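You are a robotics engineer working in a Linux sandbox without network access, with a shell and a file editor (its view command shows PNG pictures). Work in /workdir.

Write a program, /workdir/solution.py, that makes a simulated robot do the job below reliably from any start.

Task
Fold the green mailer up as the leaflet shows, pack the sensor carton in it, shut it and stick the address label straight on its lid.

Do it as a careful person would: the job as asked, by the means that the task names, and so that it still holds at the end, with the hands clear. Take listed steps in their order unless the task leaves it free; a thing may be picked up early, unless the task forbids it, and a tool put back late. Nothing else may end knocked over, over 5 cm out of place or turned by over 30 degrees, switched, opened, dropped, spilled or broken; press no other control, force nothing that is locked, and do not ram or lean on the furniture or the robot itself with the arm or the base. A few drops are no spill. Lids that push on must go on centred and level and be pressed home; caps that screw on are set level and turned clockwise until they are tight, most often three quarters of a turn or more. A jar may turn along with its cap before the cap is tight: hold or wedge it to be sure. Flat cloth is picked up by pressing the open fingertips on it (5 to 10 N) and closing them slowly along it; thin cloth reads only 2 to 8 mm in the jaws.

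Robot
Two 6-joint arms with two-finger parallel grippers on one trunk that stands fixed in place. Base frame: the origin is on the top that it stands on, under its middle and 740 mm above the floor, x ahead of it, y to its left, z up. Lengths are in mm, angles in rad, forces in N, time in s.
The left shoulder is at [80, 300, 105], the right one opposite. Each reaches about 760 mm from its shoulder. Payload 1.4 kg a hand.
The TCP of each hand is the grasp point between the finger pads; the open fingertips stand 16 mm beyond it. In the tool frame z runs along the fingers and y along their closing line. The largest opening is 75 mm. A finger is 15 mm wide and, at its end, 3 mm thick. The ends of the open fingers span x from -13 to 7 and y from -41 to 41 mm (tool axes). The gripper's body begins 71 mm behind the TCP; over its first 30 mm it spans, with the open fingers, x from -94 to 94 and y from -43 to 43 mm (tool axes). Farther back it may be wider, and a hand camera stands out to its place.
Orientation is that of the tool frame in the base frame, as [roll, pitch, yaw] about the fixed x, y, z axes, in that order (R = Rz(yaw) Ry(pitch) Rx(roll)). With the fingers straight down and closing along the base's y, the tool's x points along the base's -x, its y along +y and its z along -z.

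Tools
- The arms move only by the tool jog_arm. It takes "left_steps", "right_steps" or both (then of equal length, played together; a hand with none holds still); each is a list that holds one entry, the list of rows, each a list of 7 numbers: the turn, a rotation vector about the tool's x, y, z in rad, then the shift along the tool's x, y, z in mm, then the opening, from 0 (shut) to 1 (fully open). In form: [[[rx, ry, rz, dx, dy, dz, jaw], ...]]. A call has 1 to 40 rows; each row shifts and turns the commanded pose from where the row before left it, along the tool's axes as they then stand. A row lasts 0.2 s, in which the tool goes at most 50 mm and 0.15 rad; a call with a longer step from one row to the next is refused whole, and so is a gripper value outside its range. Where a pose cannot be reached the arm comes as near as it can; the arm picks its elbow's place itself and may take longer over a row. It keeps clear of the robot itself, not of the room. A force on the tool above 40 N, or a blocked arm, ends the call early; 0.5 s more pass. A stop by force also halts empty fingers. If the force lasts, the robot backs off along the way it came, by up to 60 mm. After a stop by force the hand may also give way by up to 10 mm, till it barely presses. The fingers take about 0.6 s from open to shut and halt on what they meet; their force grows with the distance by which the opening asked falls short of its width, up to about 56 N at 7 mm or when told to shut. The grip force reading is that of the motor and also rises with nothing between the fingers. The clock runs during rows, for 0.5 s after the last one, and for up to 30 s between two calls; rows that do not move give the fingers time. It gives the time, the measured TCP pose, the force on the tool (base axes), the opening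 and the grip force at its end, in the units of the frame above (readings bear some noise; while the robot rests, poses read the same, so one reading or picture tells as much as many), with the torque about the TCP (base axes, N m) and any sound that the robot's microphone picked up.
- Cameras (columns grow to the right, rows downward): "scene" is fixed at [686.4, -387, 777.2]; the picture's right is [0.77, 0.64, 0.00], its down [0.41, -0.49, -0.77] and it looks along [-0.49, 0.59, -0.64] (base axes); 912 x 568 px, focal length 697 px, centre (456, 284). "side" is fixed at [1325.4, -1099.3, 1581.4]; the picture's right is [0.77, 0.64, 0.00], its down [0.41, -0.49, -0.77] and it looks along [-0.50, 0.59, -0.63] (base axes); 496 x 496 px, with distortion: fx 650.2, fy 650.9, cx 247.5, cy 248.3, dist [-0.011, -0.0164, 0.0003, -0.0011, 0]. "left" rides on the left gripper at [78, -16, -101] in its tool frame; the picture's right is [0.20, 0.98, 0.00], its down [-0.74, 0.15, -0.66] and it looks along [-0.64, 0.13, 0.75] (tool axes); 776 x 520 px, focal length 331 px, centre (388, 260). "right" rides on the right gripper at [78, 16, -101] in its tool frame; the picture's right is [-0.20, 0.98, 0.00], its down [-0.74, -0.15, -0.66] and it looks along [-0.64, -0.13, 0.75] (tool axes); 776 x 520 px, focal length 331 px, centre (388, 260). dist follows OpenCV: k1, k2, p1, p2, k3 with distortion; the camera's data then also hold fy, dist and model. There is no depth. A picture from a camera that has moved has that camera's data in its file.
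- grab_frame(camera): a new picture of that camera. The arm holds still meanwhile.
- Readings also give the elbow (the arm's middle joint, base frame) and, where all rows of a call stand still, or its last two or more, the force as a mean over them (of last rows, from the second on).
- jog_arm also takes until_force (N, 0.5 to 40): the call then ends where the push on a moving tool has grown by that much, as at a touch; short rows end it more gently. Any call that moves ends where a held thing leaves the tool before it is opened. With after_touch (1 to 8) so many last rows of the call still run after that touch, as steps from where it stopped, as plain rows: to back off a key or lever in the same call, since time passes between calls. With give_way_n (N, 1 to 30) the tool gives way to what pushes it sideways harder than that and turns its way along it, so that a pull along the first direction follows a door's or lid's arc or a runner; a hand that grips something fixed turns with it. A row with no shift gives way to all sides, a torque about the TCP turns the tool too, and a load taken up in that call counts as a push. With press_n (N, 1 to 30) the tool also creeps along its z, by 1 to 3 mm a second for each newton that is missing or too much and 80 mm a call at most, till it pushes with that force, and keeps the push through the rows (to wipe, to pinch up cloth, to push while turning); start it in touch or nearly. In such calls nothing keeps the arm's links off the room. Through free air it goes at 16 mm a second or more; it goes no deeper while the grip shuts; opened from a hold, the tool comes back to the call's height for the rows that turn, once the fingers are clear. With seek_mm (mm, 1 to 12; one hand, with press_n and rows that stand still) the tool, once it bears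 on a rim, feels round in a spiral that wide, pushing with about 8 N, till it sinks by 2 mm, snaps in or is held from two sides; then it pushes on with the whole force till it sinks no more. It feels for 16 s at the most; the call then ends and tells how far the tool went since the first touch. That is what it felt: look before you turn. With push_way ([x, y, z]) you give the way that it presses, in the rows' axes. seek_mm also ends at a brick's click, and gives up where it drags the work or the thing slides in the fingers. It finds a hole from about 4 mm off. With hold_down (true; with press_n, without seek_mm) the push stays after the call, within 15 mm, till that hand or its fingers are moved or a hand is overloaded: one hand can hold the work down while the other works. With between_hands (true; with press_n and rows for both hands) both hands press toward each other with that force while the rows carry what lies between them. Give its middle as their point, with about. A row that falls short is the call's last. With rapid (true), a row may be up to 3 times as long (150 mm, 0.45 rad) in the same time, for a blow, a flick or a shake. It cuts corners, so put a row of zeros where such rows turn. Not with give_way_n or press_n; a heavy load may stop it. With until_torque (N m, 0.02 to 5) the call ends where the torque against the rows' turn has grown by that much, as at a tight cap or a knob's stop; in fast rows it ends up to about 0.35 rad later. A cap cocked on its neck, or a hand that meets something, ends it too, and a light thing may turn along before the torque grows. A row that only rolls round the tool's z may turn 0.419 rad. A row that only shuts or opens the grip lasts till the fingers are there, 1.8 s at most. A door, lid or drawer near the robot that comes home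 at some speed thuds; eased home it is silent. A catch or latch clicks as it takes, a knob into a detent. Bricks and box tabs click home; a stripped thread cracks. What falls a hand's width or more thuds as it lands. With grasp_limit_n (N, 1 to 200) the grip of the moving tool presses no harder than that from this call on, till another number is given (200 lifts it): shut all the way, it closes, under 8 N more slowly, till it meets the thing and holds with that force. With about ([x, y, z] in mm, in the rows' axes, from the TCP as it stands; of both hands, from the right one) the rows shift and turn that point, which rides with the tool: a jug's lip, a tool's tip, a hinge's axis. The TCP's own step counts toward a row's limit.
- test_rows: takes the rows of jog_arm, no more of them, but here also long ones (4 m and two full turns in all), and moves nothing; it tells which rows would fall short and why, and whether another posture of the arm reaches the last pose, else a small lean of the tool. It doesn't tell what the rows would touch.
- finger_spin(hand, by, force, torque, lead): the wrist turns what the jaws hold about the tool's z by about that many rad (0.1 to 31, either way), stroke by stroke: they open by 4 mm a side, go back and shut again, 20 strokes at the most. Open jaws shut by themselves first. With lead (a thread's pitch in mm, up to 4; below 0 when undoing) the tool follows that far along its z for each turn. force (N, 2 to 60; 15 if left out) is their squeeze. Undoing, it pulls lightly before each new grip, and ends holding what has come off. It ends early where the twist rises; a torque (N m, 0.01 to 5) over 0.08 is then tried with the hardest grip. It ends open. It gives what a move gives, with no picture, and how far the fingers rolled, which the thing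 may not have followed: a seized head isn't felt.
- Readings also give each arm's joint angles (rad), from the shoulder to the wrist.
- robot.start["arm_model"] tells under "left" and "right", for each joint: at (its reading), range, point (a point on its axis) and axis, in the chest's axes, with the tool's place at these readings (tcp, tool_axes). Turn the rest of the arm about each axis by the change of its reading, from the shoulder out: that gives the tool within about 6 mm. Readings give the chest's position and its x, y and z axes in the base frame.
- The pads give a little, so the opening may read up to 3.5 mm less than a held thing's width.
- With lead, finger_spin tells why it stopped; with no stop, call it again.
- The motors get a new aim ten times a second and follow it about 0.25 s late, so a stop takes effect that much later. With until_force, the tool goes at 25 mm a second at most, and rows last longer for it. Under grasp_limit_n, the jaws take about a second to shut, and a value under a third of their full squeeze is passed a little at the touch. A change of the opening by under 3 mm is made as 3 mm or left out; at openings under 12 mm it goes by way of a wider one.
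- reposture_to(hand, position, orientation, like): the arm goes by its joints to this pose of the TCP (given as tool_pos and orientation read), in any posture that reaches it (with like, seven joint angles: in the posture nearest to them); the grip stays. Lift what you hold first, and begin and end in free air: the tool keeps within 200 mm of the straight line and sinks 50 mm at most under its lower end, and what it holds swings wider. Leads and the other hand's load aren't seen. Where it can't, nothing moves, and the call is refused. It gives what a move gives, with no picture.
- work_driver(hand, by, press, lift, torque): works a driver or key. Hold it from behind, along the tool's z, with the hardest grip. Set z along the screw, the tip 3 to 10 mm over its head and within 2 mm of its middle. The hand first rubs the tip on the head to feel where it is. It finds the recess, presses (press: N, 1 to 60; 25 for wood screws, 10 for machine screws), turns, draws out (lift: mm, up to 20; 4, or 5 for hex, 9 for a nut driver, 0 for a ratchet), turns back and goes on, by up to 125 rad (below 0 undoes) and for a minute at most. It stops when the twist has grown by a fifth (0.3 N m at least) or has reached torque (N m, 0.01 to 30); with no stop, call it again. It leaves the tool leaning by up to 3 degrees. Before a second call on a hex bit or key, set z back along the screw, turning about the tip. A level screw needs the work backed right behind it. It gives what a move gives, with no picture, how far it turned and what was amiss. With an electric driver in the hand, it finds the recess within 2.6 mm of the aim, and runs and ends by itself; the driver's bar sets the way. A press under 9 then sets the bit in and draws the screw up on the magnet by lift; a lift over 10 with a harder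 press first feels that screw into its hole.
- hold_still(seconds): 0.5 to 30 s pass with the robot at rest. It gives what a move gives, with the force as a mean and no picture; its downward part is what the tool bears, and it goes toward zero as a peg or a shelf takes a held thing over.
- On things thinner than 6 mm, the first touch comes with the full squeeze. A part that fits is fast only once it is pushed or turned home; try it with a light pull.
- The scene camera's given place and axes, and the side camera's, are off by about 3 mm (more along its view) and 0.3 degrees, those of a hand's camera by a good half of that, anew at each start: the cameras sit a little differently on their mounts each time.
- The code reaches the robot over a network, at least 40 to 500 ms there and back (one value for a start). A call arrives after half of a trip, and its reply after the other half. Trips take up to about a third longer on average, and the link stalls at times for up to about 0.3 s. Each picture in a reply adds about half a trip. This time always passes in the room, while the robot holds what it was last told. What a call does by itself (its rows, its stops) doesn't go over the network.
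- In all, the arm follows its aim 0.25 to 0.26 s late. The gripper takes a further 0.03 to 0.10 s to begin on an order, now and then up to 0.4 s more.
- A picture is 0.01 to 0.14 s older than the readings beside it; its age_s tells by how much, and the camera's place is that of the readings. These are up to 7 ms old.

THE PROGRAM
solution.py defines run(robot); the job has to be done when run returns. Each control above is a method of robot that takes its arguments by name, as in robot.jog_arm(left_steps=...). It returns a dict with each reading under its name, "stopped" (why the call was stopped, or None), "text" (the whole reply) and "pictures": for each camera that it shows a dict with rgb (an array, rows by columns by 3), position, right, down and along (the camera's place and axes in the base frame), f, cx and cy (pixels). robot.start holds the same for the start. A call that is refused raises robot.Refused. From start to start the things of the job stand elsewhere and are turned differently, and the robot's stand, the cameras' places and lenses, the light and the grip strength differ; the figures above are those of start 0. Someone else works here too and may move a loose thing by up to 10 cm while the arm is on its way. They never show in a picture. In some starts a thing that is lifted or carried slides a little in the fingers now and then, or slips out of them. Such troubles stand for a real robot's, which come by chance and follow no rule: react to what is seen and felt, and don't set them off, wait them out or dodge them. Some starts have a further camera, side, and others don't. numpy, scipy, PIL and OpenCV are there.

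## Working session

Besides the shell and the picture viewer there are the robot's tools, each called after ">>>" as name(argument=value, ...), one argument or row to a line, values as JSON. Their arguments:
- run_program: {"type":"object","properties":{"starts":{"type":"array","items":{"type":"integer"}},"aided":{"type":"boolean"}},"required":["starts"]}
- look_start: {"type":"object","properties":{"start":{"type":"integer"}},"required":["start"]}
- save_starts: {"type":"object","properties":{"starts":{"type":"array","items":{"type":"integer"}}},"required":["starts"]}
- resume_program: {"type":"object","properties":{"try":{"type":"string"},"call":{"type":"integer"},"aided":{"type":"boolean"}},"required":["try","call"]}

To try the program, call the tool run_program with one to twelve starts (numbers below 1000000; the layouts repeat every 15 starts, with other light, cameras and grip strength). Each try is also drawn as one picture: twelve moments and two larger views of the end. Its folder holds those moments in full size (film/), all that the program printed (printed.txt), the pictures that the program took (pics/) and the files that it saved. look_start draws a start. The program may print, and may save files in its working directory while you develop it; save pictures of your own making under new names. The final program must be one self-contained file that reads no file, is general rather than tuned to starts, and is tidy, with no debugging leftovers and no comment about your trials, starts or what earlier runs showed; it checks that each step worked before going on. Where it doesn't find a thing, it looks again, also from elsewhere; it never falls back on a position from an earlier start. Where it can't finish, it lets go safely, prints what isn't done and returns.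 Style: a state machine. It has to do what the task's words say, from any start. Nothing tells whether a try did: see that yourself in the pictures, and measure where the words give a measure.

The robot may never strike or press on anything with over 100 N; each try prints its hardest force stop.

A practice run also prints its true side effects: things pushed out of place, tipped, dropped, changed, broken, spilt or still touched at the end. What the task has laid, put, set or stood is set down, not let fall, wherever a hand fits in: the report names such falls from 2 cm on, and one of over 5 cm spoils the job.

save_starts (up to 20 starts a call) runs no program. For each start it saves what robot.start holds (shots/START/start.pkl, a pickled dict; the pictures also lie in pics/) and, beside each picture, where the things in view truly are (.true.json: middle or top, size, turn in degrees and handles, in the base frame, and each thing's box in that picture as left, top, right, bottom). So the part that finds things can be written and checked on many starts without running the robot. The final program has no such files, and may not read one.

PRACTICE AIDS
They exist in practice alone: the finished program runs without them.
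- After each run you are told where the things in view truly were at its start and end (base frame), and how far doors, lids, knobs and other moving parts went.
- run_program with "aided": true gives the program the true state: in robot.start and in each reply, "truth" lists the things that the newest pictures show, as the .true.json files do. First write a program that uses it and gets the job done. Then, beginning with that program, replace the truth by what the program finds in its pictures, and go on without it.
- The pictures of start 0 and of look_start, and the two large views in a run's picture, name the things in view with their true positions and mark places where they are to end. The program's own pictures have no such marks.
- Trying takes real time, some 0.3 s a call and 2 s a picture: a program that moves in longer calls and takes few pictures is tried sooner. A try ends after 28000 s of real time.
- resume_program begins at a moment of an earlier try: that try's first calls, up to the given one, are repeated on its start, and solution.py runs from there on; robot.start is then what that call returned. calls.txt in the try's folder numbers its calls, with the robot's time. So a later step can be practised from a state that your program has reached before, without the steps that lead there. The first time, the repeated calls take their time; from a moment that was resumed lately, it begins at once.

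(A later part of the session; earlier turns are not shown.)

```bash
cd /workdir; sed -n 330,615p src/d_fold.py
```

```text
    def aside(self, side, more=0):
        """The station for work on one side: the nearer the table's edge, the farther from the working arm."""
        return vec(self.table_edge - 62, side * (50 + more + 2 * max(0, 380 - self.table_edge)), -180)

    def stands_at(self, place, tolerances):
        return (np.abs(self.tracker["base"] - place) < tolerances).all()

    def release(self):
        if self.holding:
            super().release()
            self.expect({"front": 83}, 4, 4)

    def take(self, hand, place):
        """Grip the front wall, bring the mailer to a place and hold it down there."""
        self.release()
        rest, side = self.tracker.angle("front"), 1 if hand == RIGHT else -1
        start = self.tracker["base"].copy()
        stages = [self.posed({"front": 89}, start + (place - start) * t) for t in np.linspace(0, 1, 5)]

        def steps_of(grip):
            return [*self.scoop_steps("front", grip, rest),
                    *(self.grip_step("front", grip, frames) for frames in stages[::2])]

        options = [(lean + v / 2, hand, (((HALF_DEPTH + WALL - 17, side * v), side * lean, -side),))
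                   for lean, v in product((30, 37, 44), (38, 46))]
        _, (grip,) = self.approach("take the mailer", steps_of, options)
        self.scoop(hand, "front", grip, rest)
        self.move(hand, [self.grip_step("front", grip, frames, force=-Z) for frames in stages], 16)
        self.trim(hand, self.grip_step("front", grip, stages[-1]), np.eye(3)[:2], 1)
        self.hold_down(hand, 16, 24)
        self.expect({"front": 89}, 3, 6, place)
        self.trace("holds", hand)
        self.look()

    def carry_to(self, place):
        """Slide the mailer to a place with the hand that holds it, and let go."""
        for hand in HANDS:
            self.park(hand)
        (hand, (unloaded, gap)), before = self.holding.popitem(), self.tracker.base()
        self.expect(shift=5, place=place)
        self.play({hand: [(unloaded, 0), (self.tracker.base() @ inv(before) @ unloaded, 0)]}, 12)
        self.draw_off(hand, gap, 45)
        self.look(hand)

    def fold_front(self, top):
        rest = self.tracker.angle("front")
        settled = max(rest, KEEPS * top)

        def sweep(grip, angles):
            return [self.grip_step("front", grip, self.posed({"front": angle}), force=-4 * Z) for angle in angles]

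        def steps_of(grip, steep):
            yield from self.scoop_steps("front", grip, steep)
            yield from sweep(grip, (100, top))

        options = [(-extra / 8, hand, (grip, rest + extra))
                   for extra, hand, grip in product((0, 12, 24), HANDS, self.front_grips(28))]
        hand, (grip, steep) = self.approach("fold the front wall", steps_of, options)
        self.scoop(hand, "front", grip, steep)
        self.move(hand, sweep(grip, np.linspace(steep, top, 8)[1:]))
        self.trace("over", hand)
        self.wait(9)
        self.move(hand, sweep(grip, np.linspace(top, settled, 6)[1:]))
        self.expect({"front": settled}, 4, 6)
        self.let_go(hand, "front", grip)
        self.look(hand)

    # The back wall is folded by a wing of the lid: up and past plumb while the other hand holds the mailer,
    # then on while the hand itself pushes the crease onto the table.

    def back_step(self, wing, grip, back, bend, push=0.0, moment=0.0):
        """`push` (N) is downward, `moment` (N mm) is the one that the back wall's crease resists with."""
        frames = self.posed({"back": back, "lid": -LID_BACK * min(1, back / 60), wing: bend})
        forward = (moment / WALL + push * cos(back)) / max(sin(back), 0.5)
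        step = self.grip_step(wing, grip, frames, force=forward * frames["base"][:3, 0] - push * Z)
        step.point = apply(inv(step.pose), apply(frames["lid"], (-115, wing[1] * 30, 0)))
        step.touch += ["lid"]
        return step

    def wing_grips(self, hand, leans):
        side = WINGS[hand][1]
        return [((-180, side * 103), side * lean, flip) for lean, flip in product(leans, SIDES)]

    def raise_back(self, hand, top):
        rest, wing = self.tracker.angle("back"), WINGS[hand]

        def raising(grip, bend, last, count):
            return [self.back_step(wing, grip, rest + (top - rest) * t, bend + (last - bend) * t, 0, 200 * t)
                    for t in np.linspace(0, 1, count)]

        def steps_of(grip, bend, last):
            return [*self.scoop_steps(wing, grip, bend), *raising(grip, bend, last, 4),
                    self.back_step(wing, grip, KEEPS * top, last)]

        options = [(-(bend + last) / 4, hand, (grip, bend, last)) for grip, bend, last
                   in product(self.wing_grips(hand, (-30, -15, 0, 15, 30)), (15, 25, 35, 45), (0, 15, 30))
                   if last <= bend]
        _, (grip, bend, last) = self.approach("raise the back wall", steps_of, options)
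        self.scoop(hand, wing, grip, bend)
        self.move(hand, raising(grip, bend, last, 10)[1:])
        self.trace("up", hand)
        self.wait(6)
        self.move(hand, [self.back_step(wing, grip, back, last) for back in np.linspace(top, KEEPS * top, 5)[1:]])
        self.expect({"back": KEEPS * top, "lid": 0, wing: last}, 6, 3)
        self.let_go(hand, wing, grip)
        self.expect({wing: max(0, 0.5 * bend - 8)}, 6, 1)
        self.look(hand)

    def fold_back(self, hand, top):
        """Stand the back wall plumb, after bending it on to `top` if that is more."""
        rest, wing, held = self.tracker.angle("back"), WINGS[hand], min(top, 112)

        def steps_of(grip, bend, last):
            steps = [*self.scoop_steps(wing, grip, bend), self.back_step(wing, grip, held, bend),
                     self.back_step(wing, grip, top, last)]
            steps[-1].beside = Step(PARKING[opposite(hand)]) if top > held else None
            return steps

        def step(back, slack):
            moment = max(0, 32 + 2 * back - slack)
            push = min(np.interp(back, (70, 110), (3, 12)), max(4, moment / WALL / max(0.01, -cos(back))))
            return self.back_step(wing, grip, back, np.interp(back, (held, 150), (bend, last)), push, moment)

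        options = [(-(bend - last) / 4, hand, (grip, bend + self.tracker.angle(wing), last)) for grip, bend, last
                   in product(self.wing_grips(hand, (-60, -45, -30, -15, 15, 30, 45, 60)), (0, 12, 24), (0, -12))]
        _, (grip, bend, last) = self.approach("fold the back wall", steps_of, options)
        self.scoop(hand, wing, grip, bend)
        self.move(hand, [step(back, 0 if top > held else 90) for back in np.linspace(rest, held, 8)[1:]])
        self.trace("held", hand)
        if top > held:
            self.expect({"back": held, "lid": -LID_BACK, wing: bend}, 6, 2)
            self.release()
            self.park(opposite(hand))
            self.trace("alone", hand)
            self.move(hand, [step(back, 0) for back in np.linspace(held, top, 6)[1:]])
            self.trace("over", hand)
            self.trim(hand, step(top, 0), np.eye(3)[2:])
            self.trace("trimmed", hand)
            self.wait(8)
            self.correction[hand][:] = 0
            self.move(hand, [step(back, 3.5 * (top - back)) for back in np.linspace(top, 94, 7)[1:]])
        self.move(hand, [self.back_step(wing, grip, 94, 0, 0, 80)])
        self.trim(hand, self.back_step(wing, grip, 94, 0))
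        self.trace("returned", hand)
        self.wait(3)
        self.expect({"back": 83, "lid": 0, wing: 0}, 6, 6)
        self.let_go(hand, wing, grip)
        self.look(hand)

    # An ear is swept round by the shut fingers.

    def touching(self, name, spot, R, frames):
        """The pose at which the shut fingers just touch the outside of a panel, their tip by `spot`."""
        pose = placed(apply(frames[name], (*spot, 0)), R, TIP)
        fingers = np.vstack([part.cloud for part in self.arms[LEFT].hand_parts(0)[:2]])
        local = apply(inv(frames[name]) @ pose, fingers)
        depth = local[PANELS[name].depth_inside(local[:, :2]) > -2, 2].max()
        return frame(-frames[name][:3, 2] * depth) @ pose

    def ear_steps(self, name, top, aims, height, count=5):
        """`aims` are the fingers' heading (from straight inward to the back), pitch and roll at EAR_STAGES."""
        panel, rest = PANELS[name], self.tracker.angle(name)
        side, spot = name[1], (np.sign(panel.corners[0, 0]) * (HALF_DEPTH + height), name[1] * 127)
        steps = []
        for angle in [rest - 25, *np.linspace(rest, top, count)]:
            heading, pitch, roll = (np.interp(angle, EAR_STAGES, values) for values in aims)
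            R = self.tracker.base()[:3, :3] @ aimed(-side * (90 + heading), pitch, side * roll)
            frames = self.posed({name: angle})
            push = max(0, panel.stiffness * min(angle - rest, 0.42 * angle + 7) / 38)
            steps.append(Step(self.touching(name, spot, R, frames), force=push * frames[name][:3, 2],
                              frames=self.posed({name: max(angle, rest)}), touch=[name]))
        pose = steps[0].pose
        return [Step(frame(-pose[:3, 2] * 35) @ pose)] + steps

    def fold_ear(self, name, top):
        hand, rest = WORKER[name[1]], self.tracker.angle(name)
        if name[0] == "back ear":
            aims = [(vec(10, 35, 60, 78, 82, 92) + turn, vec(45, 38, 43, 44, 42, 36) + tilt,
                     vec(-60, -85, -120, -145, -158, -180) + roll)
                    for turn, tilt, roll in product((0, -10, -20), (0, -5, 6), (0, -12, 12))]
        else:
            aims = [np.outer(aim, np.ones(6)) for aim in product((10, -5, -20), (35, 50, 65), (0, 90, -90, 180))]
        options = [(-height / 2, hand, (top, aim, height)) for aim, height in product(aims, (14, 20, 26))]
        hand, details = self.approach("fold an ear", partial(self.ear_steps, name), options)
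        steps = self.ear_steps(name, *details, 12)
        self.move(hand, steps, 12)
        self.trace("swept", hand)
        self.trim(hand, steps[-1])
        self.trace("trimmed", hand)
        self.wait(7)
        self.expect({name: max(rest, 0.57 * top)}, 6, 2)
        self.tracker.loosen(name[0][:-4], 7 if name[0] == "back ear" else 1)
        self.correction[hand][:] = 0
        self.move(hand, self.ear_steps(name, *details)[::-1], 15)
        self.look(hand)

    # A side flap lies flat. Tipping the mailer onto it by the front wall starts its crease.

    def tipped(self, side, angle):
        base = self.tracker.base() @ turn_about(vec(0, side * HALF_WIDTH, 0), X, -side * angle)
        angles = {name: self.tracker.angle(name) for name in CREASES}
        return panel_frames(base, {**angles, "front": 88, ("outer", side): max(angle, angles["outer", side])})

    def tip_over(self, side, top):
        self.release()
        rest = self.tracker.angle("front")

        def tipping(grip, angles):
            for angle in angles:
                frames = self.tipped(side, angle)
                step = self.grip_step("front", grip, frames, force=-5 * Z * min(1, angle / 15))
                step.point = apply(inv(step.pose), apply(frames["outer", side], (50, side * 135, 0)))
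                yield step

        def steps_of(grip):
            return [*self.scoop_steps("front", grip, rest), *tipping(grip, (0, top / 2, top))]

        options = [(side * grip[0][1] / 8, hand, (grip,)) for hand, grip in product(HANDS, self.front_grips(26))]
        hand, (grip,) = self.approach("tip the mailer", steps_of, options)
        self.scoop(hand, "front", grip, rest)
        self.move(hand, list(tipping(grip, np.linspace(0, top, 7))))
        self.trace("tipped", hand)
        self.wait(5)
        self.move(hand, list(tipping(grip, np.linspace(top, 0, 7))))
        self.trace("down", hand)
        self.expect({"front": 85, ("outer", side): 0.5 * top}, 7, 8)
        self.let_go(hand, "front", grip)
        self.look(hand)

    # The side is rolled up by the open hand: the upper fingertip leads the inner wall up, over and down
    # into the mailer, the lower one comes to bear on the outer wall, and shutting clicks the tabs home.

    def roll_step(self, side, hold, outer, curl, reach, pitch, gap, push):
        """The upper fingertip is on the inner wall, `reach` from its crease, and pushes it with `push` N."""
        along, first, last, flip = hold
        lean = np.interp(outer + curl, (45, 125), (first, last))
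        frames = self.posed({("outer", side): outer, ("top", side): curl, ("inner", side): curl, "lid": -LID_BACK})
        fingers = vec(0, -side * cos(pitch), -sin(pitch)) * cos(lean) - X * sin(lean)
        closing = flip * vec(0, -side * sin(pitch), cos(pitch))
        R = self.tracker.base()[:3, :3] @ np.array([cross(closing, fingers), closing, fingers]).T
        upper = TIP + flip * Y * (gap / 2 + np.interp(curl, (20, 60), (3, 0)))
        wall = frames["inner", side]
        pose = placed(apply(wall, (along, side * (153 + reach), -7 * sin(lean))), R, upper)
        touch = [(name, side) for name in ("outer", "top", "inner")]
        return Step(pose, gap, push * wall[:3, 2], upper, frames=frames, touch=touch)

    def roll_steps(self, side, hold, low):
        rest = self.tracker.angle(("outer", side))
        stages = [(rest, 0, 42, low, 14, 0), (max(rest, 45), 3, 40, low, 20, 1.5), (68, 8, 38, low, 45, 2),
                  (90, 14, 37, low + 4, 66, 3), (90, 30, 36, 48, 66, 4), (90, 45, 36, 58, 56, 4),
                  (90, 60, 34, 70, 42, 3), (90, 72, 33, 82, 30, 1.5), (90, 82, 34, 90, 26, 0)]
        steps = [self.roll_step(side, hold, *stage) for stage in stages]
        under = frame(-9 * Z) @ steps[0].pose
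        away = frame(self.tracker.base()[:3, 1] * side * 34) @ under
        return [Step(away, 14), Step(under, 14, touch=steps[0].touch)] + steps

    def roll_side(self, side):
        hand = WORKER[side]
        options = [(-abs(last - first) / 8 - low / 6, hand, ((along, first, last, flip), low))
                   for (along, last), first, flip, low
                   in product(((27, 13), (22, 20), (17, 28)), (-10, 0, 10, 20), SIDES, (25, 35, 45))]
        hand, details = self.approach("roll up a side", partial(self.roll_steps, side), options)
        steps = self.roll_steps(side, *details)
        self.move(hand, steps, 8)
        self.trim(hand, steps[-1])
        self.trace("rolled", hand)
        self.set_gap(hand, 0, grasp_limit_n=200)
        self.trace("shut", hand)
        clicks, unloaded = self.readings["text"].count("click"), self.aim[hand]
        self.set_gap(hand, 0, grasp_limit_n=16)
        for _ in range(5):
            if clicks < 2 and apply(self.pose(hand), TIP)[2] > 7:
                self.bear(hand, -8 * Z)
                self.trace("down", hand)
                clicks += self.readings["text"].count("click")
        self.play({hand: [(frame((self.pose(hand) - unloaded)[2, 3] * Z) @ unloaded, 0)]}, 8)
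        self.draw_off(hand, 24, 75)
        self.expect({(name, side): angle for name, angle in (LOCKED if clicks else SPRUNG).items()}, 3, 3)
        if clicks:
            self.tracker.fixed |= {(name, side) for name in LOCKED}
        self.look(hand)
```

```bash
cd /workdir; cat src/g_job.py; cat dev/dj.py dev/exp.py dev/tr.sh
```

```text
from f_label import *
from collections import Counter


# ---------------------------------------------------------------- the job

MOST_VISITS = 18    # to one state
MOST_FAILURES = 4   # in one state


class Job(Labeller):
    """The state machine. A state checks how things stand, does one step and names the state that comes next."""

    def survey(self):
        """find the table's edge, the mailer, the carton and the label"""
        self.views = [self.view("scene")]
        self.table_edge = find_table_edge(self.views[0])
        if self.tracker.search_blank(self.views[0]) < 0.35 or not self.tracker.update(self.views):
            raise Failed("did not find the mailer")
        sightings = []
        for what, finder, note in (("the carton", find_carton, self.note_carton),
                                   ("the label", find_label, self.note_label)):
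            place, view = self.seek(what, finder, self.views)
            note(place)
            sightings.append((view, finder, note))
        self.floor = 0.0
        self.calibrate(LEFT, 4)
        self.calibrate(RIGHT, 3)
        for view, finder, note in sightings:
            self.tracker.locate(view)
            place, sure = finder(view)
            if sure:
                note(place)
        return self.lift_front

    def lift_front(self):
        """lift the front wall"""
        if self.tracker.angle("front") > 31:
            return self.turn_round
        places = [across for across in (0, -25, 25, -45, 45) if 16 < self.overhang(across) < 46]
        if places:
            self.pinch_up(places)
        else:
            self.slide((30 - self.overhang(0)) * X)
        return self.lift_front

    def turn_round(self):
        """turn the mailer's front toward the robot"""
        goal = self.aside(1, 30) - 28 * X
        if self.stands_at(goal, (40, 50, 18)):
            return self.stand_front
        self.drag(goal)
        return self.turn_round

    def stand_front(self):
        """fold the front wall"""
        if self.tracker.angle("front") > 70:
            return self.lift_back
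        self.fold_front(142)
        return self.stand_front

    def held_for(self, side, aside=0):
        """Whether the other hand holds the mailer for work on this side; if not, it takes hold."""
        holder = WORKER[-side]
        if holder in self.holding:
            return True
        self.take(holder, self.aside(side, aside))
        return False

    def lift_back(self):
        """lift the back wall"""
        self.release()
        if self.tracker.angle("back") > 28:
            return self.stand_back
        if self.stands_at(self.aside(1, 30) - 10 * X, (20, 30, 7)):
            self.pin_down(LEFT)
            self.raise_back(RIGHT, 85)
        else:
            self.take(LEFT, self.aside(1, 30))
        return self.lift_back

    def stand_back(self):
        """fold the back wall"""
        if self.tracker.angle("back") > 70:
            return self.fold_ears
        if self.held_for(1, 30):
            self.fold_back(RIGHT, 146)
        return self.stand_back

    def fold_ears(self):
        """fold the ears in"""
        for side, ear in product(SIDES, ("back ear", "front ear")):
            if self.tracker.angle((ear, side)) < 55:
                if self.held_for(side):
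                    self.fold_ear((ear, side), 148)
                return self.fold_ears
        return self.lock_sides

    def lock_sides(self):
        """roll the side walls over and click them home"""
        for side in (-1, 1):
            if ("inner", side) not in self.tracker.fixed:
                if min(self.tracker.angle((ear, side)) for ear in ("back ear", "front ear")) < 45:
                    return self.fold_ears
                if self.tracker.angle(("outer", side)) < 18:
                    self.tip_over(side, 52)
                elif self.held_for(side):
                    if self.tracker.angle("back") < 74:
                        self.fold_back(WORKER[side], 94)
                    else:
                        self.roll_side(side)
                return self.lock_sides
        self.expect({"front": 89, "back": 90}, 1, 0)
        self.tracker.fixed |= {"front", "back"}
        return self.pack_carton

    def pack_carton(self):
        """pack the carton"""
        if self.holding:
            self.carry_to(self.station(0))
        place, _ = self.seek("the carton", find_carton, self.views)
        if (np.abs(apply(inv(self.tracker.base()), (*place[:2], 0))[:2]) < 30).all():
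            return self.fold_flaps
        self.riders.clear()
        self.note_carton(place)
        if not self.stands_at(self.station(0), (25, 25, 12)):
            self.take(LEFT, self.station(0))
        else:
            self.pack()
        return self.pack_carton

    def fold_flaps(self):
        """fold the lid's flaps and lead them in"""
        self.crease_wings(RIGHT)
        self.lean_lid(LEFT)
        self.shut_lid(RIGHT, self.fold_tuck(RIGHT))
        return self.press_home

    def press_home(self):
        """press the lid home"""
        if self.tracker.angle("lid") > 85:
            return self.stick_label
        self.press_lid()
        return self.press_home

    def stick_label(self):
        """stick the label on the lid"""
        self.note_label(self.seek("the label", find_label, self.view_from_above(self.label[:3, 3], (170, 230)))[0])
        self.lay(self.peel())
        return self.press_label

    def press_label(self):
        """press the label on"""
        self.rub_down()
        return self.clear_hands

    def clear_hands(self):
        """take the hands away"""
        self.withdraw()

    def withdraw(self):
        """Let go of everything and park the arms."""
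        for hand in HANDS:
            if hand not in self.holding and Obstacles(self, hand).room(*self.where(hand)) < 12:
                self.draw_off(hand, max(24, self.gap(hand)), 45)
        self.release()
        for hand in HANDS * 2:
            with suppress(Failed):
                self.park(hand)

    def recover(self):
        """Get clear and see anew how things stand."""
        self.withdraw()
        self.tracker.loosen("base", [12, 12, 6])
        for name in set(CREASES) - self.tracker.fixed:
            self.tracker.loosen(name, 8 if abs(self.tracker.angle(name)) > 5 else 1)
        for hand in HANDS:
            with suppress(Failed):
                self.calibrate(hand, 1)

    def work(self):
        state, visits, failures = self.survey, Counter(), Counter()
        while state:
            self.trace_state(state)
            visits[state.__name__] += 1
            if visits[state.__name__] > MOST_VISITS or failures[state.__name__] >= MOST_FAILURES:
                self.withdraw()
                print("Not done: could not %s, nor do what comes after that." % state.__doc__)
                return
            try:
                state = state()
            except (Failed, self.robot.Refused) as trouble:
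                print("Trying again to %s: %s." % (state.__doc__, trouble))
                failures[state.__name__] += 1
                self.recover()
        print("Done.")


def run(robot):
    Job(robot).work()
from h import *
import d_fold,e_pack,f_label,g_job,traceback,copy,builtins
from g_job import *
class Prox(Proxy):
    def __getattr__(s,n):
        f=Proxy.__getattr__(s,n)
        def g(**a):
            r=f(**a)
            if n=='grab_frame': s.log[-1]['pic']={k:v for k,v in s.log[-1]['pic'].items() if k!='rgb'}
            return r
        return g
def rel(p,name):
    t=p.truth.get(name)
    if not t: return ''
    b=p.base(); return f"{name.split()[1]} {apply(inv(level(b)),t['centre'])} yaw {(t['yaw']-b[2]+180)%360-180:.0f} tilt {t['tilt']} z {t.get('foot_top_z')}"
class Dev:
    resume=None; stop=None
    def trace(s,tag,h=None,d=None):
        if d is not None: tag+=' '+''.join(str(d).replace('np.float64','').replace('array','').replace('np.','').replace('.,',',').split())[:70]
        if h: T=inv(s.tracker.base())@s.pose(h); print(f"  {tag} {h[0]} {apply(T,TIP)} F{vec(*s.readings[h+'_contact_force']).round()} gap {s.gap(h):.1f}/{s.readings[h+'_gripper_force']:.0f}",end=' ')
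        else: print(' ',tag,end=' ')
        if s.robot.dry or not s.robot.truth: print()
        else: s.robot.ang()
    def trace_state(s,state):
        p=s.robot; name=state.__name__
        if s.resume: return
        print(f"== {name} call {p.calls} t {s.readings['t']:.0f} cpu {time.process_time():.0f}",*([rel(p,'sensor carton')] if name in('pack_carton','fold_flaps','clear_hands') and p.truth else []),*([rel(p,'address label')] if name in('press_label','clear_hands') and p.truth else []),flush=True)
        if not p.dry:
            d={k:v for k,v in s.__dict__.items() if k not in('robot','readings','arms','views','cks','stop','resume')}
            s.cks[p.calls]=pickle.dumps(dict(d=d,state=name,model=p.start['arm_model'],truth=p.truth,r={k:v for k,v in s.readings.items() if k!='pictures'}))
        if name==s.stop: raise Stop()
    def survey(s):
        """find the table's edge, the mailer, the carton and the label"""
        if s.resume: name,s.resume=s.resume,None; return getattr(s,name)
        r=super().survey(); T=s.robot.truth
        if T and not s.robot.dry: print('  edge',s.table_edge,'carton err',s.carton[:2]-T['sensor carton']['centre'][:2],'label err',s.label[:2,3]-T['address label']['centre'][:2] if 'address label' in T else '?')
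        return r
    def seek(s,what,finder,views):
        k=len(s.robot.log); place,v=super().seek(what,finder,views); t=s.robot.truth.get({'the carton':'sensor carton','the label':'address label'}[what])
        print('  found',what,v.camera,'pics',k,len(s.robot.log),place,'true',t and (t['centre'],t['yaw'])); return place,v
    def look(s,*hands,**kw):
        p=s.robot; k=len(p.log); before=pickle.dumps((s.tracker.x,s.tracker.P,s.tracker.fixed,{**s.things},{**s.riders},kw)); t0=time.process_time()
        try: super().look(*hands,**kw)
        finally:
            p.log[k]['before']=before; p.log[k]['n']=len(hands)+1; m=s.tracker.matched; out=''
            if p.truth:
                e={n:s.tracker.angle(n)-a for n,a in p.angles().items() if not(n in s.tracker.fixed and n[0] in('top','inner'))}; d=s.tracker['base']-p.base(); d[2]=(d[2]+180)%360-180
                out=' '.join([f'err {d}',*[f'{ab(n)}{x:+.0f}' for n,x in e.items() if abs(x)>2.5],*[f'[{ab(n)}={s.tracker.angle(n):.0f}]' for n in CREASES if n not in e and n not in s.tracker.fixed and abs(s.tracker.angle(n))>2.5]])+(' BAD' if np.abs(d).max()>7 or max(map(abs,e.values()),default=0)>9 else '')
            else: out=f"{s.tracker['base']} "+' '.join(f'{ab(n)}={s.tracker.angle(n):.0f}' for n in CREASES if n not in s.tracker.fixed and abs(s.tracker.angle(n))>2.5)
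            print('   look',k,''.join(c[0] for c in hands),f'{m[:,1].sum()}/{len(m)} {time.process_time()-t0:.0f}s',out,flush=True)
    def choose(s,what,steps_of,options):
        try: return super().choose(what,steps_of,options)
        except Failed:
            import prim; prim.explain(s,steps_of,options); raise
class Stop(Exception): pass
class J(Dev,Job): pass
def checkpoints(run): return {k:pickle.loads(v) for k,v in pickle.load(open(glob.glob(f'/workdir/runs/{run}*/cks.pkl')[0],'rb')).items()}
def restore(robot,run,call,cls):
    k=checkpoints(run)[call]
    if getattr(robot,'dry',0) is True: robot.load(k['r'],k['model'],k['d']['aim'])
    p=Prox(robot,k['model'],call); p.truth={**k['truth'],**({} if p.dry else p.truth)}; p.start={**k['r'],**p.start}; p.r=p.start
    c=cls(p); c.__dict__.update(k['d']); c.tracker.arms=c.arms; c.resume=k['state']; return c
def main(robot,resume=None,stop=None,cls=J,go=None):
    c=restore(robot,*resume,cls) if resume else cls(Prox(robot)); c.cks={}; c.stop=stop; out=sys.stdout
    if not c.robot.dry: sys.stdout=open('trace.txt','w',buffering=1)
    try: go(c) if go else c.work()
    except Stop: pass
    except Exception: traceback.print_exc(file=sys.stdout)
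    finally:
        sys.stdout=out; c.robot.save()
        if not c.robot.dry: pickle.dump(c.cks,open('cks.pkl','wb')); print(*[l for l in open('trace.txt') if l.startswith(('Done','Not done','Trying','Traceback'))][-4:])
from dj import *
def run(robot): main(robot)
#!/bin/bash
# tr.sh 056_1 [from call] [lines] [drop pattern]
f=/workdir/runs/${1/_/_start}/trace.txt
awk -v c=${2:-0} '/^== /{if($4>=c)on=1} on' $f | sed -e 's/np.float64//g' -e 's/\([0-9]\)\.[0-9]\{4,\}/\1/g' -e 's/  */ /g' -e 's/\[ /[/g' -e 's/\([0-9]\)\.\([] ]\)/\1\2/g' -e 's/ t [0-9]* cpu [0-9]*//' -e 's/\([0-9]\)\.[0-9]/\1/g' -e 's/-0\([] ]\)/0\1/g' -e 's/ 0 c[0-9]*$//' | grep -Pv "^ look \d+ \w* ?\d+/\d+ \ds err \[[-0-9 ]*\]( \[\S*\])*$|${4:-^ around|^ take|^ gripped}" | cut -c1-170 | head -${3:-60}
```

```bash
cd /workdir; cat src/e_pack.py src/f_label.py
```

```text
from d_fold import *


# ---------------------------------------------------------------- packing and shutting

STOP = 27     # degrees: the lid, when a half-bent wing stands on its side wall
FOLDED = 150  # degrees: the tuck flap, pinched onto the lid
LEAN = 45     # degrees between the fingers and the wing that they lead down


class Packer(Folder):
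    """Ways to pack the carton and to shut the lid over it."""

    def note_carton(self, place):
        self.carton = place
        self.things["carton"] = apply(level(place), block(CARTON_CORNERS[0], CARTON_CORNERS[-1]))

    def carton_steps(self, lean, flip, turn, tilt, shift, slip=0.0):
        """The carton goes in tilted, so that the hand keeps off the open lid."""
        hold = placed((0, 0, 19), attitude(vec(sin(lean), 0, -cos(lean)), flip * X), TIP)
        goal = self.tracker.base() @ frame((shift, 0, CARD + CARTON[1] / 2 * sin(tilt)), rot(Y, tilt) @ rot(Z, turn))
        start, end = level(self.carton) @ hold, goal @ frame(-slip * X) @ hold
        lifted, over = frame(78 * Z) @ start, frame(goal[:3, 2] * 74) @ end
        touch = ["carton", "base"]
        return [Step(frame(55 * Z) @ start, 75), Step(start, 75, touch=touch),
                *(Step(blend(lifted, over, t), CARTON[1], touch=touch) for t in np.linspace(0, 1, 6)),
                Step(end, CARTON[1] + 5, frames=self.posed({"lid": -14}), touch=touch)]

    def carry(self, hand, steps, pace):
        self.move(hand, [Step(step.pose) for step in steps], pace)
        if not 47 < self.gap(hand) < 62:
            raise Failed("the carton is not in the fingers")

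    def pack(self):
        options = [(-abs(lean) / 10 - abs(tilt - 9) / 2, hand, (lean, flip, turn, tilt, shift))
                   for hand, lean, flip, turn, tilt, shift
                   in product(HANDS, (0, 15, -15), SIDES, (90, -90), (5, 8, 11), (-8, -4, 0, 4))]
        hand, details = self.approach("pack the carton", self.carton_steps, options)
        self.tracker.hide_robot(self.views[0])
        place, sure = fit_carton(self.views[0], level, [self.carton])
        if not sure or np.abs(place - self.carton).max() > 20:
            raise Failed("the carton is not where it was")
        self.note_carton(place)
        steps = self.carton_steps(*details)
        self.move(hand, steps[:1])
        self.trim(hand, steps[0])
        self.move(hand, steps[1:2], 12)
        self.set_gap(hand, 0, grasp_limit_n=30)
        self.trace("gripped", hand)
        del self.things["carton"]
        try:
            self.carry(hand, steps[2:-1], 20)
            held = self.pose(hand) @ inv(steps[1].pose) @ level(place)
            self.look(hand, covering=[apply(held, CARTON_CORNERS * 1.2)])
            self.tracker.hide_robot(self.views[0])
            slip, sure = fit_carton(self.views[0], lambda n: held @ frame((n[0], 0, n[1] / 2), rot(Y, n[2] / 2)),
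                                    [np.zeros(3)])
            self.trace("over", hand, (slip, sure))
            *_, over, down = self.carton_steps(*details, slip[0] * sure)
            self.carry(hand, [over], 10)
            self.trim(hand, over)
            self.carry(hand, [down], 10)
            self.trace("down", hand)
            if self.pose(hand)[2, 3] > down.pose[2, 3] + 22:
                raise Failed("the carton caught on a wall")
        except Failed:
            if self.gap(hand) > 20:
                self.move(hand, [Step(step.pose) for step in steps[-2:0:-1]])
                self.draw_off(hand, 75, 55)
            raise
        self.draw_off(hand, CARTON[1] + 6, 70)
        self.riders["carton"] = apply(level(vec(0, 0, 90), CARD), CARTON_CORNERS)
        self.expect(shift=4)
        self.look(hand)

    # The flaps of the lid spring back too far to enter by themselves. The first hand bends its wing far over,
    # so that it stays nearly square. The second leans the lid on its own half-bent wing while the first folds
    # the tuck flap onto the lid; then it bends that wing square, and both lead the lid down.

    def wing_step(self, hand, lean, folds, place=None, gap=0.0, back=0.0, push=0.0):
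        wing, frames = WINGS[hand], self.posed(folds, place)
        step = self.grip_step(wing, ((-192, wing[1] * 110), wing[1] * lean, wing[1]), frames, gap, force=-push * Z)
        step.pose = step.pose @ frame(-back * Z)
        step.point = apply(inv(step.pose), apply(frames["lid"], (-188, wing[1] * 77, 0)))
        return step

    def wing_phases(self, first, turn):
        """Runs of steps for both hands, each with the seconds to wait after it.

        The mailer is swung aside by `turn` while the first wing is bent farthest.
        """
        second, side, start = opposite(first), WINGS[first][1], self.tracker["base"].copy()
        rests, goal = [self.tracker.angle(WINGS[hand]) for hand in (first, second)], self.station(-25 * side)

        def stage(angles, moved=1.0, swung=0.0, gaps=(0, 0), back=0.0, lean=25):
            folds = {"lid": 0, "tuck": -8, WINGS[first]: angles[0], WINGS[second]: angles[1]}
            place = start + (goal - start) * moved + side * swung * turn * Z
            return paired({first: self.wing_step(first, 26, folds, place, gaps[0], back),
                           second: self.wing_step(second, lean, folds, place, gaps[1], back)})

        over = ((30, 0.2, 0), (60, 0.5, 0.1), (86, 0.8, 0.4), (112, 1, 0.7), (130, 1, 0.9), (144, 1, 1))
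        return [([stage(rests, 0, 0, (24, 24), 40), stage(rests, 0, 0, (24, 24))], 0),
                ([stage(rests, 0)], 0),
                ([stage((max(angle, rests[0]), 0), moved, swung) for angle, moved, swung in over], 6),
                ([stage((115, 0), 1, 0.7), stage((95, 0), 1, 0.3), stage((84, 0))], 0),
                ([stage((84, 0), gaps=(0, 16), lean=lean) for lean in (25, 25, 25, LEAN)], 0),
                ([stage((84, 0), lean=LEAN)], 0),
                ([stage((84, angle), lean=LEAN) for angle in (25, 50, 70, 86)], 3),
                ([stage((84, angle), lean=LEAN) for angle in (66, 48)], 0)]

    def together(self, stages, pace, **options):
        if not self.play({hand: self.aims(hand, [stage[hand] for stage in stages]) for hand in HANDS}, pace, **options):
            raise Failed("the hands were stopped at the lid")
        self.trace("together", LEFT)
        self.trace("", RIGHT)
        if any(stages[-1][hand].gap == 0 and not 1 < self.gap(hand) < 6 for hand in HANDS):
            raise Failed("a wing is not in the fingers")

    def crease_wings(self, first):
        """Ends with the second hand still gripping its wing."""
        def stages_of(turn):
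            return [stage for stages, _ in self.wing_phases(first, turn) for stage in stages]

        _, details = self.choose("crease the wings", stages_of, [(-turn / 5, None, (turn,)) for turn in (22, 28, 34)])
        self.trace("wings", None, details)
        for hand in HANDS:
            self.arrive(hand, [stages_of(*details)[0][hand]])
        for stages, seconds in self.wing_phases(first, *details):
            self.together(stages, 12, grasp_limit_n=GRIP)
            if seconds:
                self.wait(seconds)
        self.draw_off(first, 20, 45)
        self.expect({"lid": 0, "tuck": 0, WINGS[first]: 82, WINGS[opposite(first)]: 48}, 5, 5,
                    self.station(-25 * WINGS[first][1]))

    def lean_lid(self, hand):
        self.move(hand, [self.wing_step(hand, LEAN, {"lid": lid, WINGS[hand]: 47}, push=8)
                         for lid in (0, 10, 20, STOP + 2)], 8)
        self.trace("leans", hand)
        self.expect({"lid": STOP}, 3, 4)
        self.holding[hand] = self.aim[hand], 20
        self.look(opposite(hand))

    def straddle(self, aim, folds, reach, gap, push=0.0, down=0.0, tilt=None):
        """One fingertip is on the tuck flap, `reach` from its crease, and pushes it; the other is over the lid."""
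        side, across, lean, flip = aim
        frames, slope = self.posed(folds), folds["lid"] + folds["tuck"]
        tilt = max(0, slope - folds["tuck"] / 2 - 92) if tilt is None else tilt
        R = self.tracker.base()[:3, :3] @ rot(Y, tilt)
        along, closing = R @ vec(0, -side * sin(lean), -cos(lean)), R @ (flip * X)
        front = TIP + flip * Y * (gap / 2 + np.interp(slope - tilt, (60, 120), (3, 0)))
        point = apply(frames["tuck"], (-225 - reach, side * across, 0)) + R @ Z * 6 * sin(lean)
        return Step(placed(point, np.array([cross(closing, along), closing, along]).T, front), gap,
                    push * frames["tuck"][:3, 2] - down * Z, front, frames=frames, touch=["lid", "tuck"])

    def pushing_tuck(self, aim, angle, push=0.0):
        return self.straddle(aim, {"lid": self.tracker.angle("lid"), "tuck": angle},
                             np.interp(angle, (0, 90), (41, 37)), np.interp(angle, (70, 105), (56, 50)), push)

    def pinching_tuck(self, aim, folds, down):
        return self.straddle(aim, folds, 35, 70 * cos(folds["tuck"] / 2) + 4, down=down)

    def tuck_steps(self, *aim):
        rest, lid = self.tracker.angle("tuck"), self.tracker.angle("lid")
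        steps = [self.pushing_tuck(aim, angle) for angle in (rest - 30, *np.linspace(rest, 105, 4))]
        steps[0].frames = self.posed()
        return steps + [self.pinching_tuck(aim, {"lid": lid, "tuck": angle}, 2) for angle in (125, FOLDED)]

    def fold_tuck(self, hand):
        """The fingertip follows the flap round, pushing the harder the less it gives; then the fingers pinch it."""
        side = WINGS[hand][1]
        options = [(lean + across, hand, (side, across, lean, side)) for across, lean in product((25, 32), (43, 47))]
        _, aim = self.approach("fold the tuck flap", self.tuck_steps, options)
        steps = self.tuck_steps(*aim)
        self.trim(hand, steps[0])
        crease = frame((225, 0, -CARD / 2)) @ inv(self.posed()["lid"])
        angle, push = self.tracker.angle("tuck"), 2.0
        for _ in range(24):
            step = self.pushing_tuck(aim, angle + 12, push)
            self.move(hand, [step], 8, grasp_limit_n=GRIP)
            along, _, out = apply(crease @ self.pose(hand), step.point)
            gained = np.degrees(np.arctan2(out, -along)) + 5 - angle
            angle += max(0, gained)
            push = np.clip(push + (11 - gained) / 8, 1, 12)
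            self.trace("tuck %.0f r %.0f f %.1f" % (angle, np.hypot(along, out), push), hand)
            if angle > 102:
                break
        else:
            raise Failed("the tuck flap did not give")
        steps[-2].force = step.force / 2
        self.move(hand, steps[-2:], 8)
        self.trace("pinched", hand)
        self.expect({"tuck": FOLDED}, 6, 2)
        return aim

    def lowering_stages(self, first, aim):
        second = opposite(first)

        def stage(lid, wing, down, push=0.0, gap=0.0, back=0.0):
            folds = {"lid": lid, "tuck": FOLDED, WINGS[second]: wing}
            return paired({first: self.pinching_tuck(aim, folds, down),
                           second: self.wing_step(second, LEAN, folds, None, gap, back, push)})

        return [stage(STOP, 47, 2, 2), stage(STOP, 62, 2, 1), stage(STOP, 78, 2, 1), stage(STOP, 93, 2, 1), stage(29, 93, 3, 1),
                stage(31, 91, 5, 2), stage(37, 90, 5, 2), *(stage(37, 90, 5, 0, 16, back) for back in (0, 0, 0, 50))]

    def shutting_steps(self, aim):
        """The pinch is eased as the lid sinks, which lets the flap out behind the front wall."""
        steps = [self.pinching_tuck(aim, {"lid": lid, "tuck": tuck}, 4)
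                 for lid, tuck in ((48, FOLDED), (58, 145), (66, 135), (71, 124), (72, 108))]
        return steps + [Step(steps[-1].pose @ frame(-back * Z), 50, frames=steps[-1].frames) for back in (0, 60)]

    def shut_lid(self, first, aim):
        stages = self.lowering_stages(first, aim)
        del self.holding[opposite(first)]
        self.together(stages[:7], 8)
        self.together(stages[7:], 10)
        steps = self.shutting_steps(aim)
        self.move(first, steps[:-2], 6)
        self.trace("shut", first)
        self.move(first, steps[-2:], 8)
        self.trace("off", first)
        self.riders.clear()
        self.expect({"lid": 70, "tuck": 100, **{wing: 87 for wing in WINGS.values()}}, 5, 5)
        self.look(*HANDS)

    def closing_steps(self, heading, pitch, roll):
        R, lid = self.tracker.base()[:3, :3] @ aimed(180 + heading, pitch, roll), self.tracker.angle("lid")
        steps = []
        for angle, push in [(lid - 15, 0), *((angle, 6) for angle in np.linspace(lid, 92, 4))]:
            frames = self.posed({"lid": angle, "tuck": 90})
            steps.append(Step(self.touching("lid", (-205, 0), R, frames), force=-push * Z,
                              frames=self.posed({"lid": max(angle, lid)}), touch=["lid", "tuck"]))
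        return steps

    def press_lid(self):
        options = [(pitch / 10 - heading / 10, hand, (WINGS[hand][1] * heading, pitch, WINGS[hand][1] * roll))
                   for hand, heading, pitch, roll in product(HANDS, (0, 30), (85, 70, 55), (180, 135, -135))]
        hand, details = self.approach("press the lid home", self.closing_steps, options)
        steps = self.closing_steps(*details)
        self.move(hand, steps, 6)
        self.trace("down", hand)
        self.bear(hand, -10 * Z)
        self.trace("pressed", hand)
        self.wait(8)
        self.move(hand, [Step(frame(35 * Z) @ steps[-1].pose)], 8)
        self.trace("off", hand)
        self.expect({"lid": 88, "tuck": 92}, 3, 3)
        self.look(hand)
from e_pack import *


# ---------------------------------------------------------------- the label

JUTS = 27   # mm of the label that are clear of the feeder
PINCH = 14  # mm from its end at which the fingertips take it
SAG = 5     # degrees by which it hangs from them
ON_LID = frame((1, 20, 60))


class Labeller(Packer):
    """Ways to take the label from its feeder and to stick it on the lid."""

    def note_label(self, place):
        self.label = level(place, place[3])
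        self.things["feeder"] = apply(self.label, block(*FEEDER))

    def pinching_label(self, label, lean, free, bend, rise, gap=0.0, back=0.0):
        """`free` mm of the label, up to the fingertips, rise from its plane; the fingers slope by `bend`."""
        along = vec(-cos(lean), sin(lean), 0)
        R = rot(Y, -bend) @ np.array([cross(Z, along), Z, along]).T
        point = (LABEL[0] / 2 - PINCH - free) * X + free * vec(cos(rise), 0, sin(rise))
        return Step(label @ placed(point, R, TIP - Y * gap / 2 + back * Z), gap, touch=["lid"])

    def peeling_steps(self, lean, bend):
        """The lower finger bends the jutting end up, so that the hand can come from above."""
        slope = vec(cos(bend), 0, sin(bend))

        def under(rise, gap, slack=0.0, back=0.0):
            step = self.pinching_label(self.label, lean, 0, bend, 0, gap, back)
            end = (JUTS - 3) * vec(cos(rise) - 1, 0, sin(rise)) + PINCH * (X - slope) + slack * cross(Y, slope)
            step.pose = frame(self.label[:3, :3] @ end) @ step.pose
            return step

        return [under(0, 58, 9, 50), under(0, 58, 9), under(0, 48), under(bend / 3, 30), under(0.7 * bend, 16),
                under(0.7 * bend, 0),
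                *(self.pinching_label(self.label, lean, free, bend, bend) for free in (40, 80, 130))]

    def laying_steps(self, lean, amiss=np.zeros(3), bend=40):
        """The free end goes down first. `amiss` is how far the label sits from where the hand means it to be."""
        goal = self.tracker.base() @ ON_LID @ inv(level(amiss))
        steps = [self.pinching_label(frame(height * Z) @ goal, lean, free, bend, rise) for height, free, rise
                 in ((80, 80, bend), (22, 80, bend), (0, 80, bend), (0, 78, 0.7 * bend), (0, 70, 0.45 * bend),
                     (0, 42, 0.42 * bend))]
        return steps + [self.pinching_label(goal, lean, 42, bend, 0.42 * bend, 14, back) for back in (0, 45)]

    def peel(self):
        """Take the label; gives the fingers' lean to it."""
        options = [(-abs(lean - 30) / 5 - abs(bend - 60) / 5, LEFT, (lean, bend))
                   for lean, bend in product((20, 30, 40), (50, 60, 70))]
        _, (lean, bend) = self.choose(
            "take the label", lambda lean, bend: self.peeling_steps(lean, bend) + self.laying_steps(lean), options)
        steps = self.peeling_steps(lean, bend)
        self.travel(LEFT, steps[0].pose, steps[0].gap)
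        self.trim(LEFT, steps[0])
        self.move(LEFT, steps[1:2], 10)
        self.trim(LEFT, steps[1])
        self.trace("under", LEFT, (lean, bend))
        self.move(LEFT, steps[2:5], 4)
        self.move(LEFT, steps[5:6], 4, grasp_limit_n=30)
        self.move(LEFT, steps[6:], 8)
        self.trace("peeled", LEFT)
        return lean

    def dab(self, aim, spot, height, push=0.0):
        goal = self.tracker.base() @ ON_LID
        point = apply(goal, (*spot, height + 3 * cos(aim[1])))
        return Step(placed(point, goal[:3, :3] @ aimed(*aim), TIP), 0, -push * Z, touch=["lid"])

    def dabs(self, aim, spot, push):
        return [self.dab(aim, spot, *load) for load in ((9, 0), (-2, 2), (-2, 2), (0, push), (0, push), (0, 2), (9, 0))]

    def label_amiss(self, lean):
        """By what shift and turn the held label misses its place, as the right hand sees it; None if it isn't held."""
        held = self.pose(LEFT) @ inv(self.pinching_label(np.eye(4), lean, 0, 0, 0).pose)
        held = held @ turn_about((LABEL[0] / 2 - PINCH) * X, Y, SAG)
        self.look(RIGHT, covering=[apply(held, cuboid((-57, 47), (-40, 40), (-6, 6)))])
        goal, view = self.tracker.base() @ ON_LID, self.views[0]
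        self.tracker.hide_robot(view)
        seen, sure = fit_label(view, lambda n: goal @ level(n) @ inv(goal) @ held, np.zeros(3), 70)
        self.trace("label", LEFT, (seen, sure))
        return seen if sure else None

    def lay(self, lean):
        """The left hand rolls the label onto the lid; the right one pins it there while the left lets go."""
        steps = self.laying_steps(lean)
        self.park(RIGHT)
        self.travel(LEFT, steps[0].pose)
        self.move(LEFT, steps[1:2])
        self.trim(LEFT, steps[1])

        def pinning(*aim):
            watching, pressing = self.dab(aim, (-30, 30), 70), self.dab(aim, (-12, 6), 0)
            watching.beside, pressing.beside = steps[1], steps[5]
            return [watching, pressing]

        options = [(-abs(heading + 60) / 10, RIGHT, (heading, pitch, roll))
                   for heading, pitch, roll in product((-45, -60, -75), (50, 60), (-135, -115, -155))]
        _, aim = self.choose("pin the label", pinning, options)
        self.travel(RIGHT, pinning(*aim)[0].pose)
        amiss = self.label_amiss(lean)
        if amiss is None:
            raise Failed("the label is not in the fingers")
        steps = self.laying_steps(lean, amiss)
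        self.move(LEFT, steps[1:2], 6)
        self.trim(LEFT, steps[1])
        self.move(LEFT, steps[2:6], 4)
        self.trace("laid", LEFT)
        self.move(RIGHT, [self.dab(aim, (-12, 6), 30)])
        self.trim(RIGHT, self.dab(aim, (-12, 6), 30))
        self.move(RIGHT, self.dabs(aim, (-12, 6), 10)[:4], 8)
        self.move(LEFT, steps[6:7] * 3 + steps[7:], 4)
        self.trace("let go", LEFT)
        self.move(RIGHT, [self.dab(aim, (-12, 6), 0), self.dab(aim, (-12, 6), 40)], 8)
        self.riders["label"] = apply(ON_LID, cuboid((-50, 50), (-36, 36), (0, 4)))

    def rub_down(self):
        """Press the label on, spot by spot from its middle outward."""
        spots = list(product((0, -20, 20, -39, 39), (0, -21, 21)))
        options = [(pitch / 5, hand, (180 + WINGS[hand][1] * heading, pitch, WINGS[hand][1] * roll))
                   for hand, heading, pitch, roll in product(HANDS, (0, 30), (85, 70), (180, 135, -135))]
        hand, aim = self.approach("press the label on", lambda *aim: [
            self.dab(aim, (0, 0), 45), *(self.dab(aim, spot, 0) for spot in spots[::4])], options)
        self.trim(hand, self.dab(aim, (0, 0), 45))
        self.move(hand, [step for spot in spots for step in self.dabs(aim, spot, 7)] + [self.dab(aim, (0, 0), 60)], 12)
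        self.trace("rubbed", hand)
        self.expect(shift=3)
        self.look(hand)
```

```bash
cd /workdir; grep -n "def \|^class " src/b_vision.py; sed -n '/^def fit_label/,$p' src/b_vision.py; grep -n "def find_label" -A40 src/b_vision.py | head -90
```

```text
11:class View:
14:    def __init__(self, camera, picture, readings):
26:    def project(self, points):
30:    def rays(self, pixels):
34:    def on_level(self, pixels, height):
38:    def inside(self, pixels, border=3):
42:    def sample(self, image, pixels):
45:    def free(self, pixels):
48:    def cover(self, hulls, shrink=1):
63:    def hide(self, hulls):
69:    def silhouette(self, frames):
72:    def overlap(self, frames):
77:    def from_above(self, xs, ys, height, image):
83:    def green_ends(self, pixels, normals, reach):
100:def find_table_edge(view):
114:def climb(score, start, sizes, scale=(1, 1, 1)):
122:def level(place, height=0.0):
126:def read_pose(readings, hand):
131:def read_joints(readings, hand):
135:class Tracker:
141:    def __init__(self, arms):
144:        def add(name, sigmas, values=0.0):
165:    def __getitem__(self, name):
168:    def reset(self, name, value, sigma):
174:    def loosen(self, name, sigma):
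178:    def sigma(self, name):
181:    def angle(self, name):
184:    def base(self):
187:    def frames(self):
190:    def joint_errors(self, hand, q):
193:    def true_joints(self, readings, hand):
198:    def true_pose(self, readings, hand):
201:    def true_chain(self, hand, q):
206:    def joints_for(self, hand, T):
212:    def locate(self, view):
231:    def hide_robot(self, view, things=()):
244:    def edges(self, view):
277:        def turning(point, axis):
286:    def fit(self, views, prior, spread):
304:    def overlap(self, views):
309:    def oddness(self, prior):
314:    def search(self, views, prior):
316:        def score(name, value):
330:    def scan(self, views, name):
332:        def score(angle):
343:    def settle(self, views, prior):
355:    def prepare(self, view, things=()):
363:    def update(self, views):
395:    def search_blank(self, view):
426:def plain_colours(view):
435:def carton_colours(view):
443:def fit_carton(view, carton_at, seeds):
447:    def covered(numbers, corners=CARTON_CORNERS):
450:    def score(numbers):
460:def find_carton(view):
472:def label_rim(inset, reach=LABEL[0]):
480:def find_label(view):
491:    def parts(place):
496:    def score(place):
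500:    def contrasts(place, height, width):
505:    def on_rim(place, height):
522:def fit_label(view, label_at, start, reach):
524:    def contrasts(numbers, width):
def fit_label(view, label_at, start, reach):
    """Fit three numbers, that `label_at` makes a frame of, to where a label covers green; and whether one does."""
    def contrasts(numbers, width):
        inside, outside = (view.project(apply(label_at(numbers), label_rim(inset, reach)[0]))
                           for inset in (width, -width))
        return (view.sample(green, outside) - view.sample(green, inside)) * (view.free(inside) & view.free(outside))

    green = np.clip(view.green / 0.14, 0, 1)
    for width, sizes in ((9, (8, 6, 4)), (4, (4, 2)), (2, (2, 1)), (0.8, (1, 0.5, 0.25))):
        start = climb(lambda trial: contrasts(trial, width).mean(), start, sizes)
    return start, (contrasts(start, 2) > 0.5).mean() > 0.55
480:def find_label(view):
481-    """The likeliest place and height of the white label on its dark feeder, if any, and whether that is sure."""
482-    plain, light = plain_colours(view)
483-    white, dark = (np.where(view.hidden, 0, np.minimum(plain, s * light)).astype(np.float32) for s in SIDES)
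484-    xs, ys = np.arange(-100, 560, 4.0), np.arange(-800, 800, 4.0)
485-    (whites, seen), (darks, _) = (view.from_above(xs, ys, LABEL_HEIGHT, image) for image in (white, dark))
486-    whites, darks = (cv2.blur(1.0 * (image > 0) * seen, (11, 11)) for image in (whites, darks))
487-    nearby = cv2.blur(darks, (25, 25))
488-    likely = whites * np.minimum(nearby, 0.4) * (cv2.blur(whites, (41, 41)) < 0.25)
489-    i, j = np.unravel_index(likely.argmax(), likely.shape)
490-
491-    def parts(place):
492-        label, feeder = (view.cover([apply(level(place, LABEL_HEIGHT), corners)], 2)
493-                         for corners in (LABEL_CORNERS, cuboid(*zip(*FEEDER))))
494-        return white[::2, ::2][label > 0], dark[::2, ::2][feeder > label]
495-
496-    def score(place):
497-        label, feeder = parts(place)
498-        return 2 * (label + 0.3).sum() + feeder.sum()
499-
500-    def contrasts(place, height, width):
501-        inside, outside = (view.project(apply(level(place, height), label_rim(inset, 58)[0]))
502-                           for inset in (width, -width))
503-        return (view.sample(shade, inside) - view.sample(shade, outside)) * (view.free(inside) & view.free(outside))
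504-
505-    def on_rim(place, height):
506-        place = vec(*view.on_level(view.project(vec(*place[:2], LABEL_HEIGHT)), height)[:2], place[2])
507-        for width, sizes in ((4, (4, 2)), (2, (2, 1)), (0.8, (1, 0.5, 0.25))):
508-            place = climb(lambda trial: contrasts(trial, height, width).mean(), place, sizes)
509-        return place, height
510-
511-    if likely[i, j] < 0.08:
512-        return None, False
513-    place = max((climb(score, vec(xs[i], ys[j], yaw), (16, 12, 8, 8, 4)) for yaw in range(-180, 180, 45)), key=score)
514-    matching = min((part > 0).sum() / ((part != 0).sum() + 1) for part in parts(place))
515-    shade, errors = np.log(view.smooth.min(2) + 12), range(-15, 16, 2) if view.camera in HANDS else [0]
516-    place, height = max((on_rim(place, LABEL_HEIGHT + error) for error in errors),
517-                        key=lambda fit: contrasts(*fit, 0.8).mean())
518-    sure = matching > 0.5 and (contrasts(place, height, 2.5) > 0.6).mean() > 0.85
519-    return (vec(*place, height) if matching > 0.4 else None), sure
520-
```

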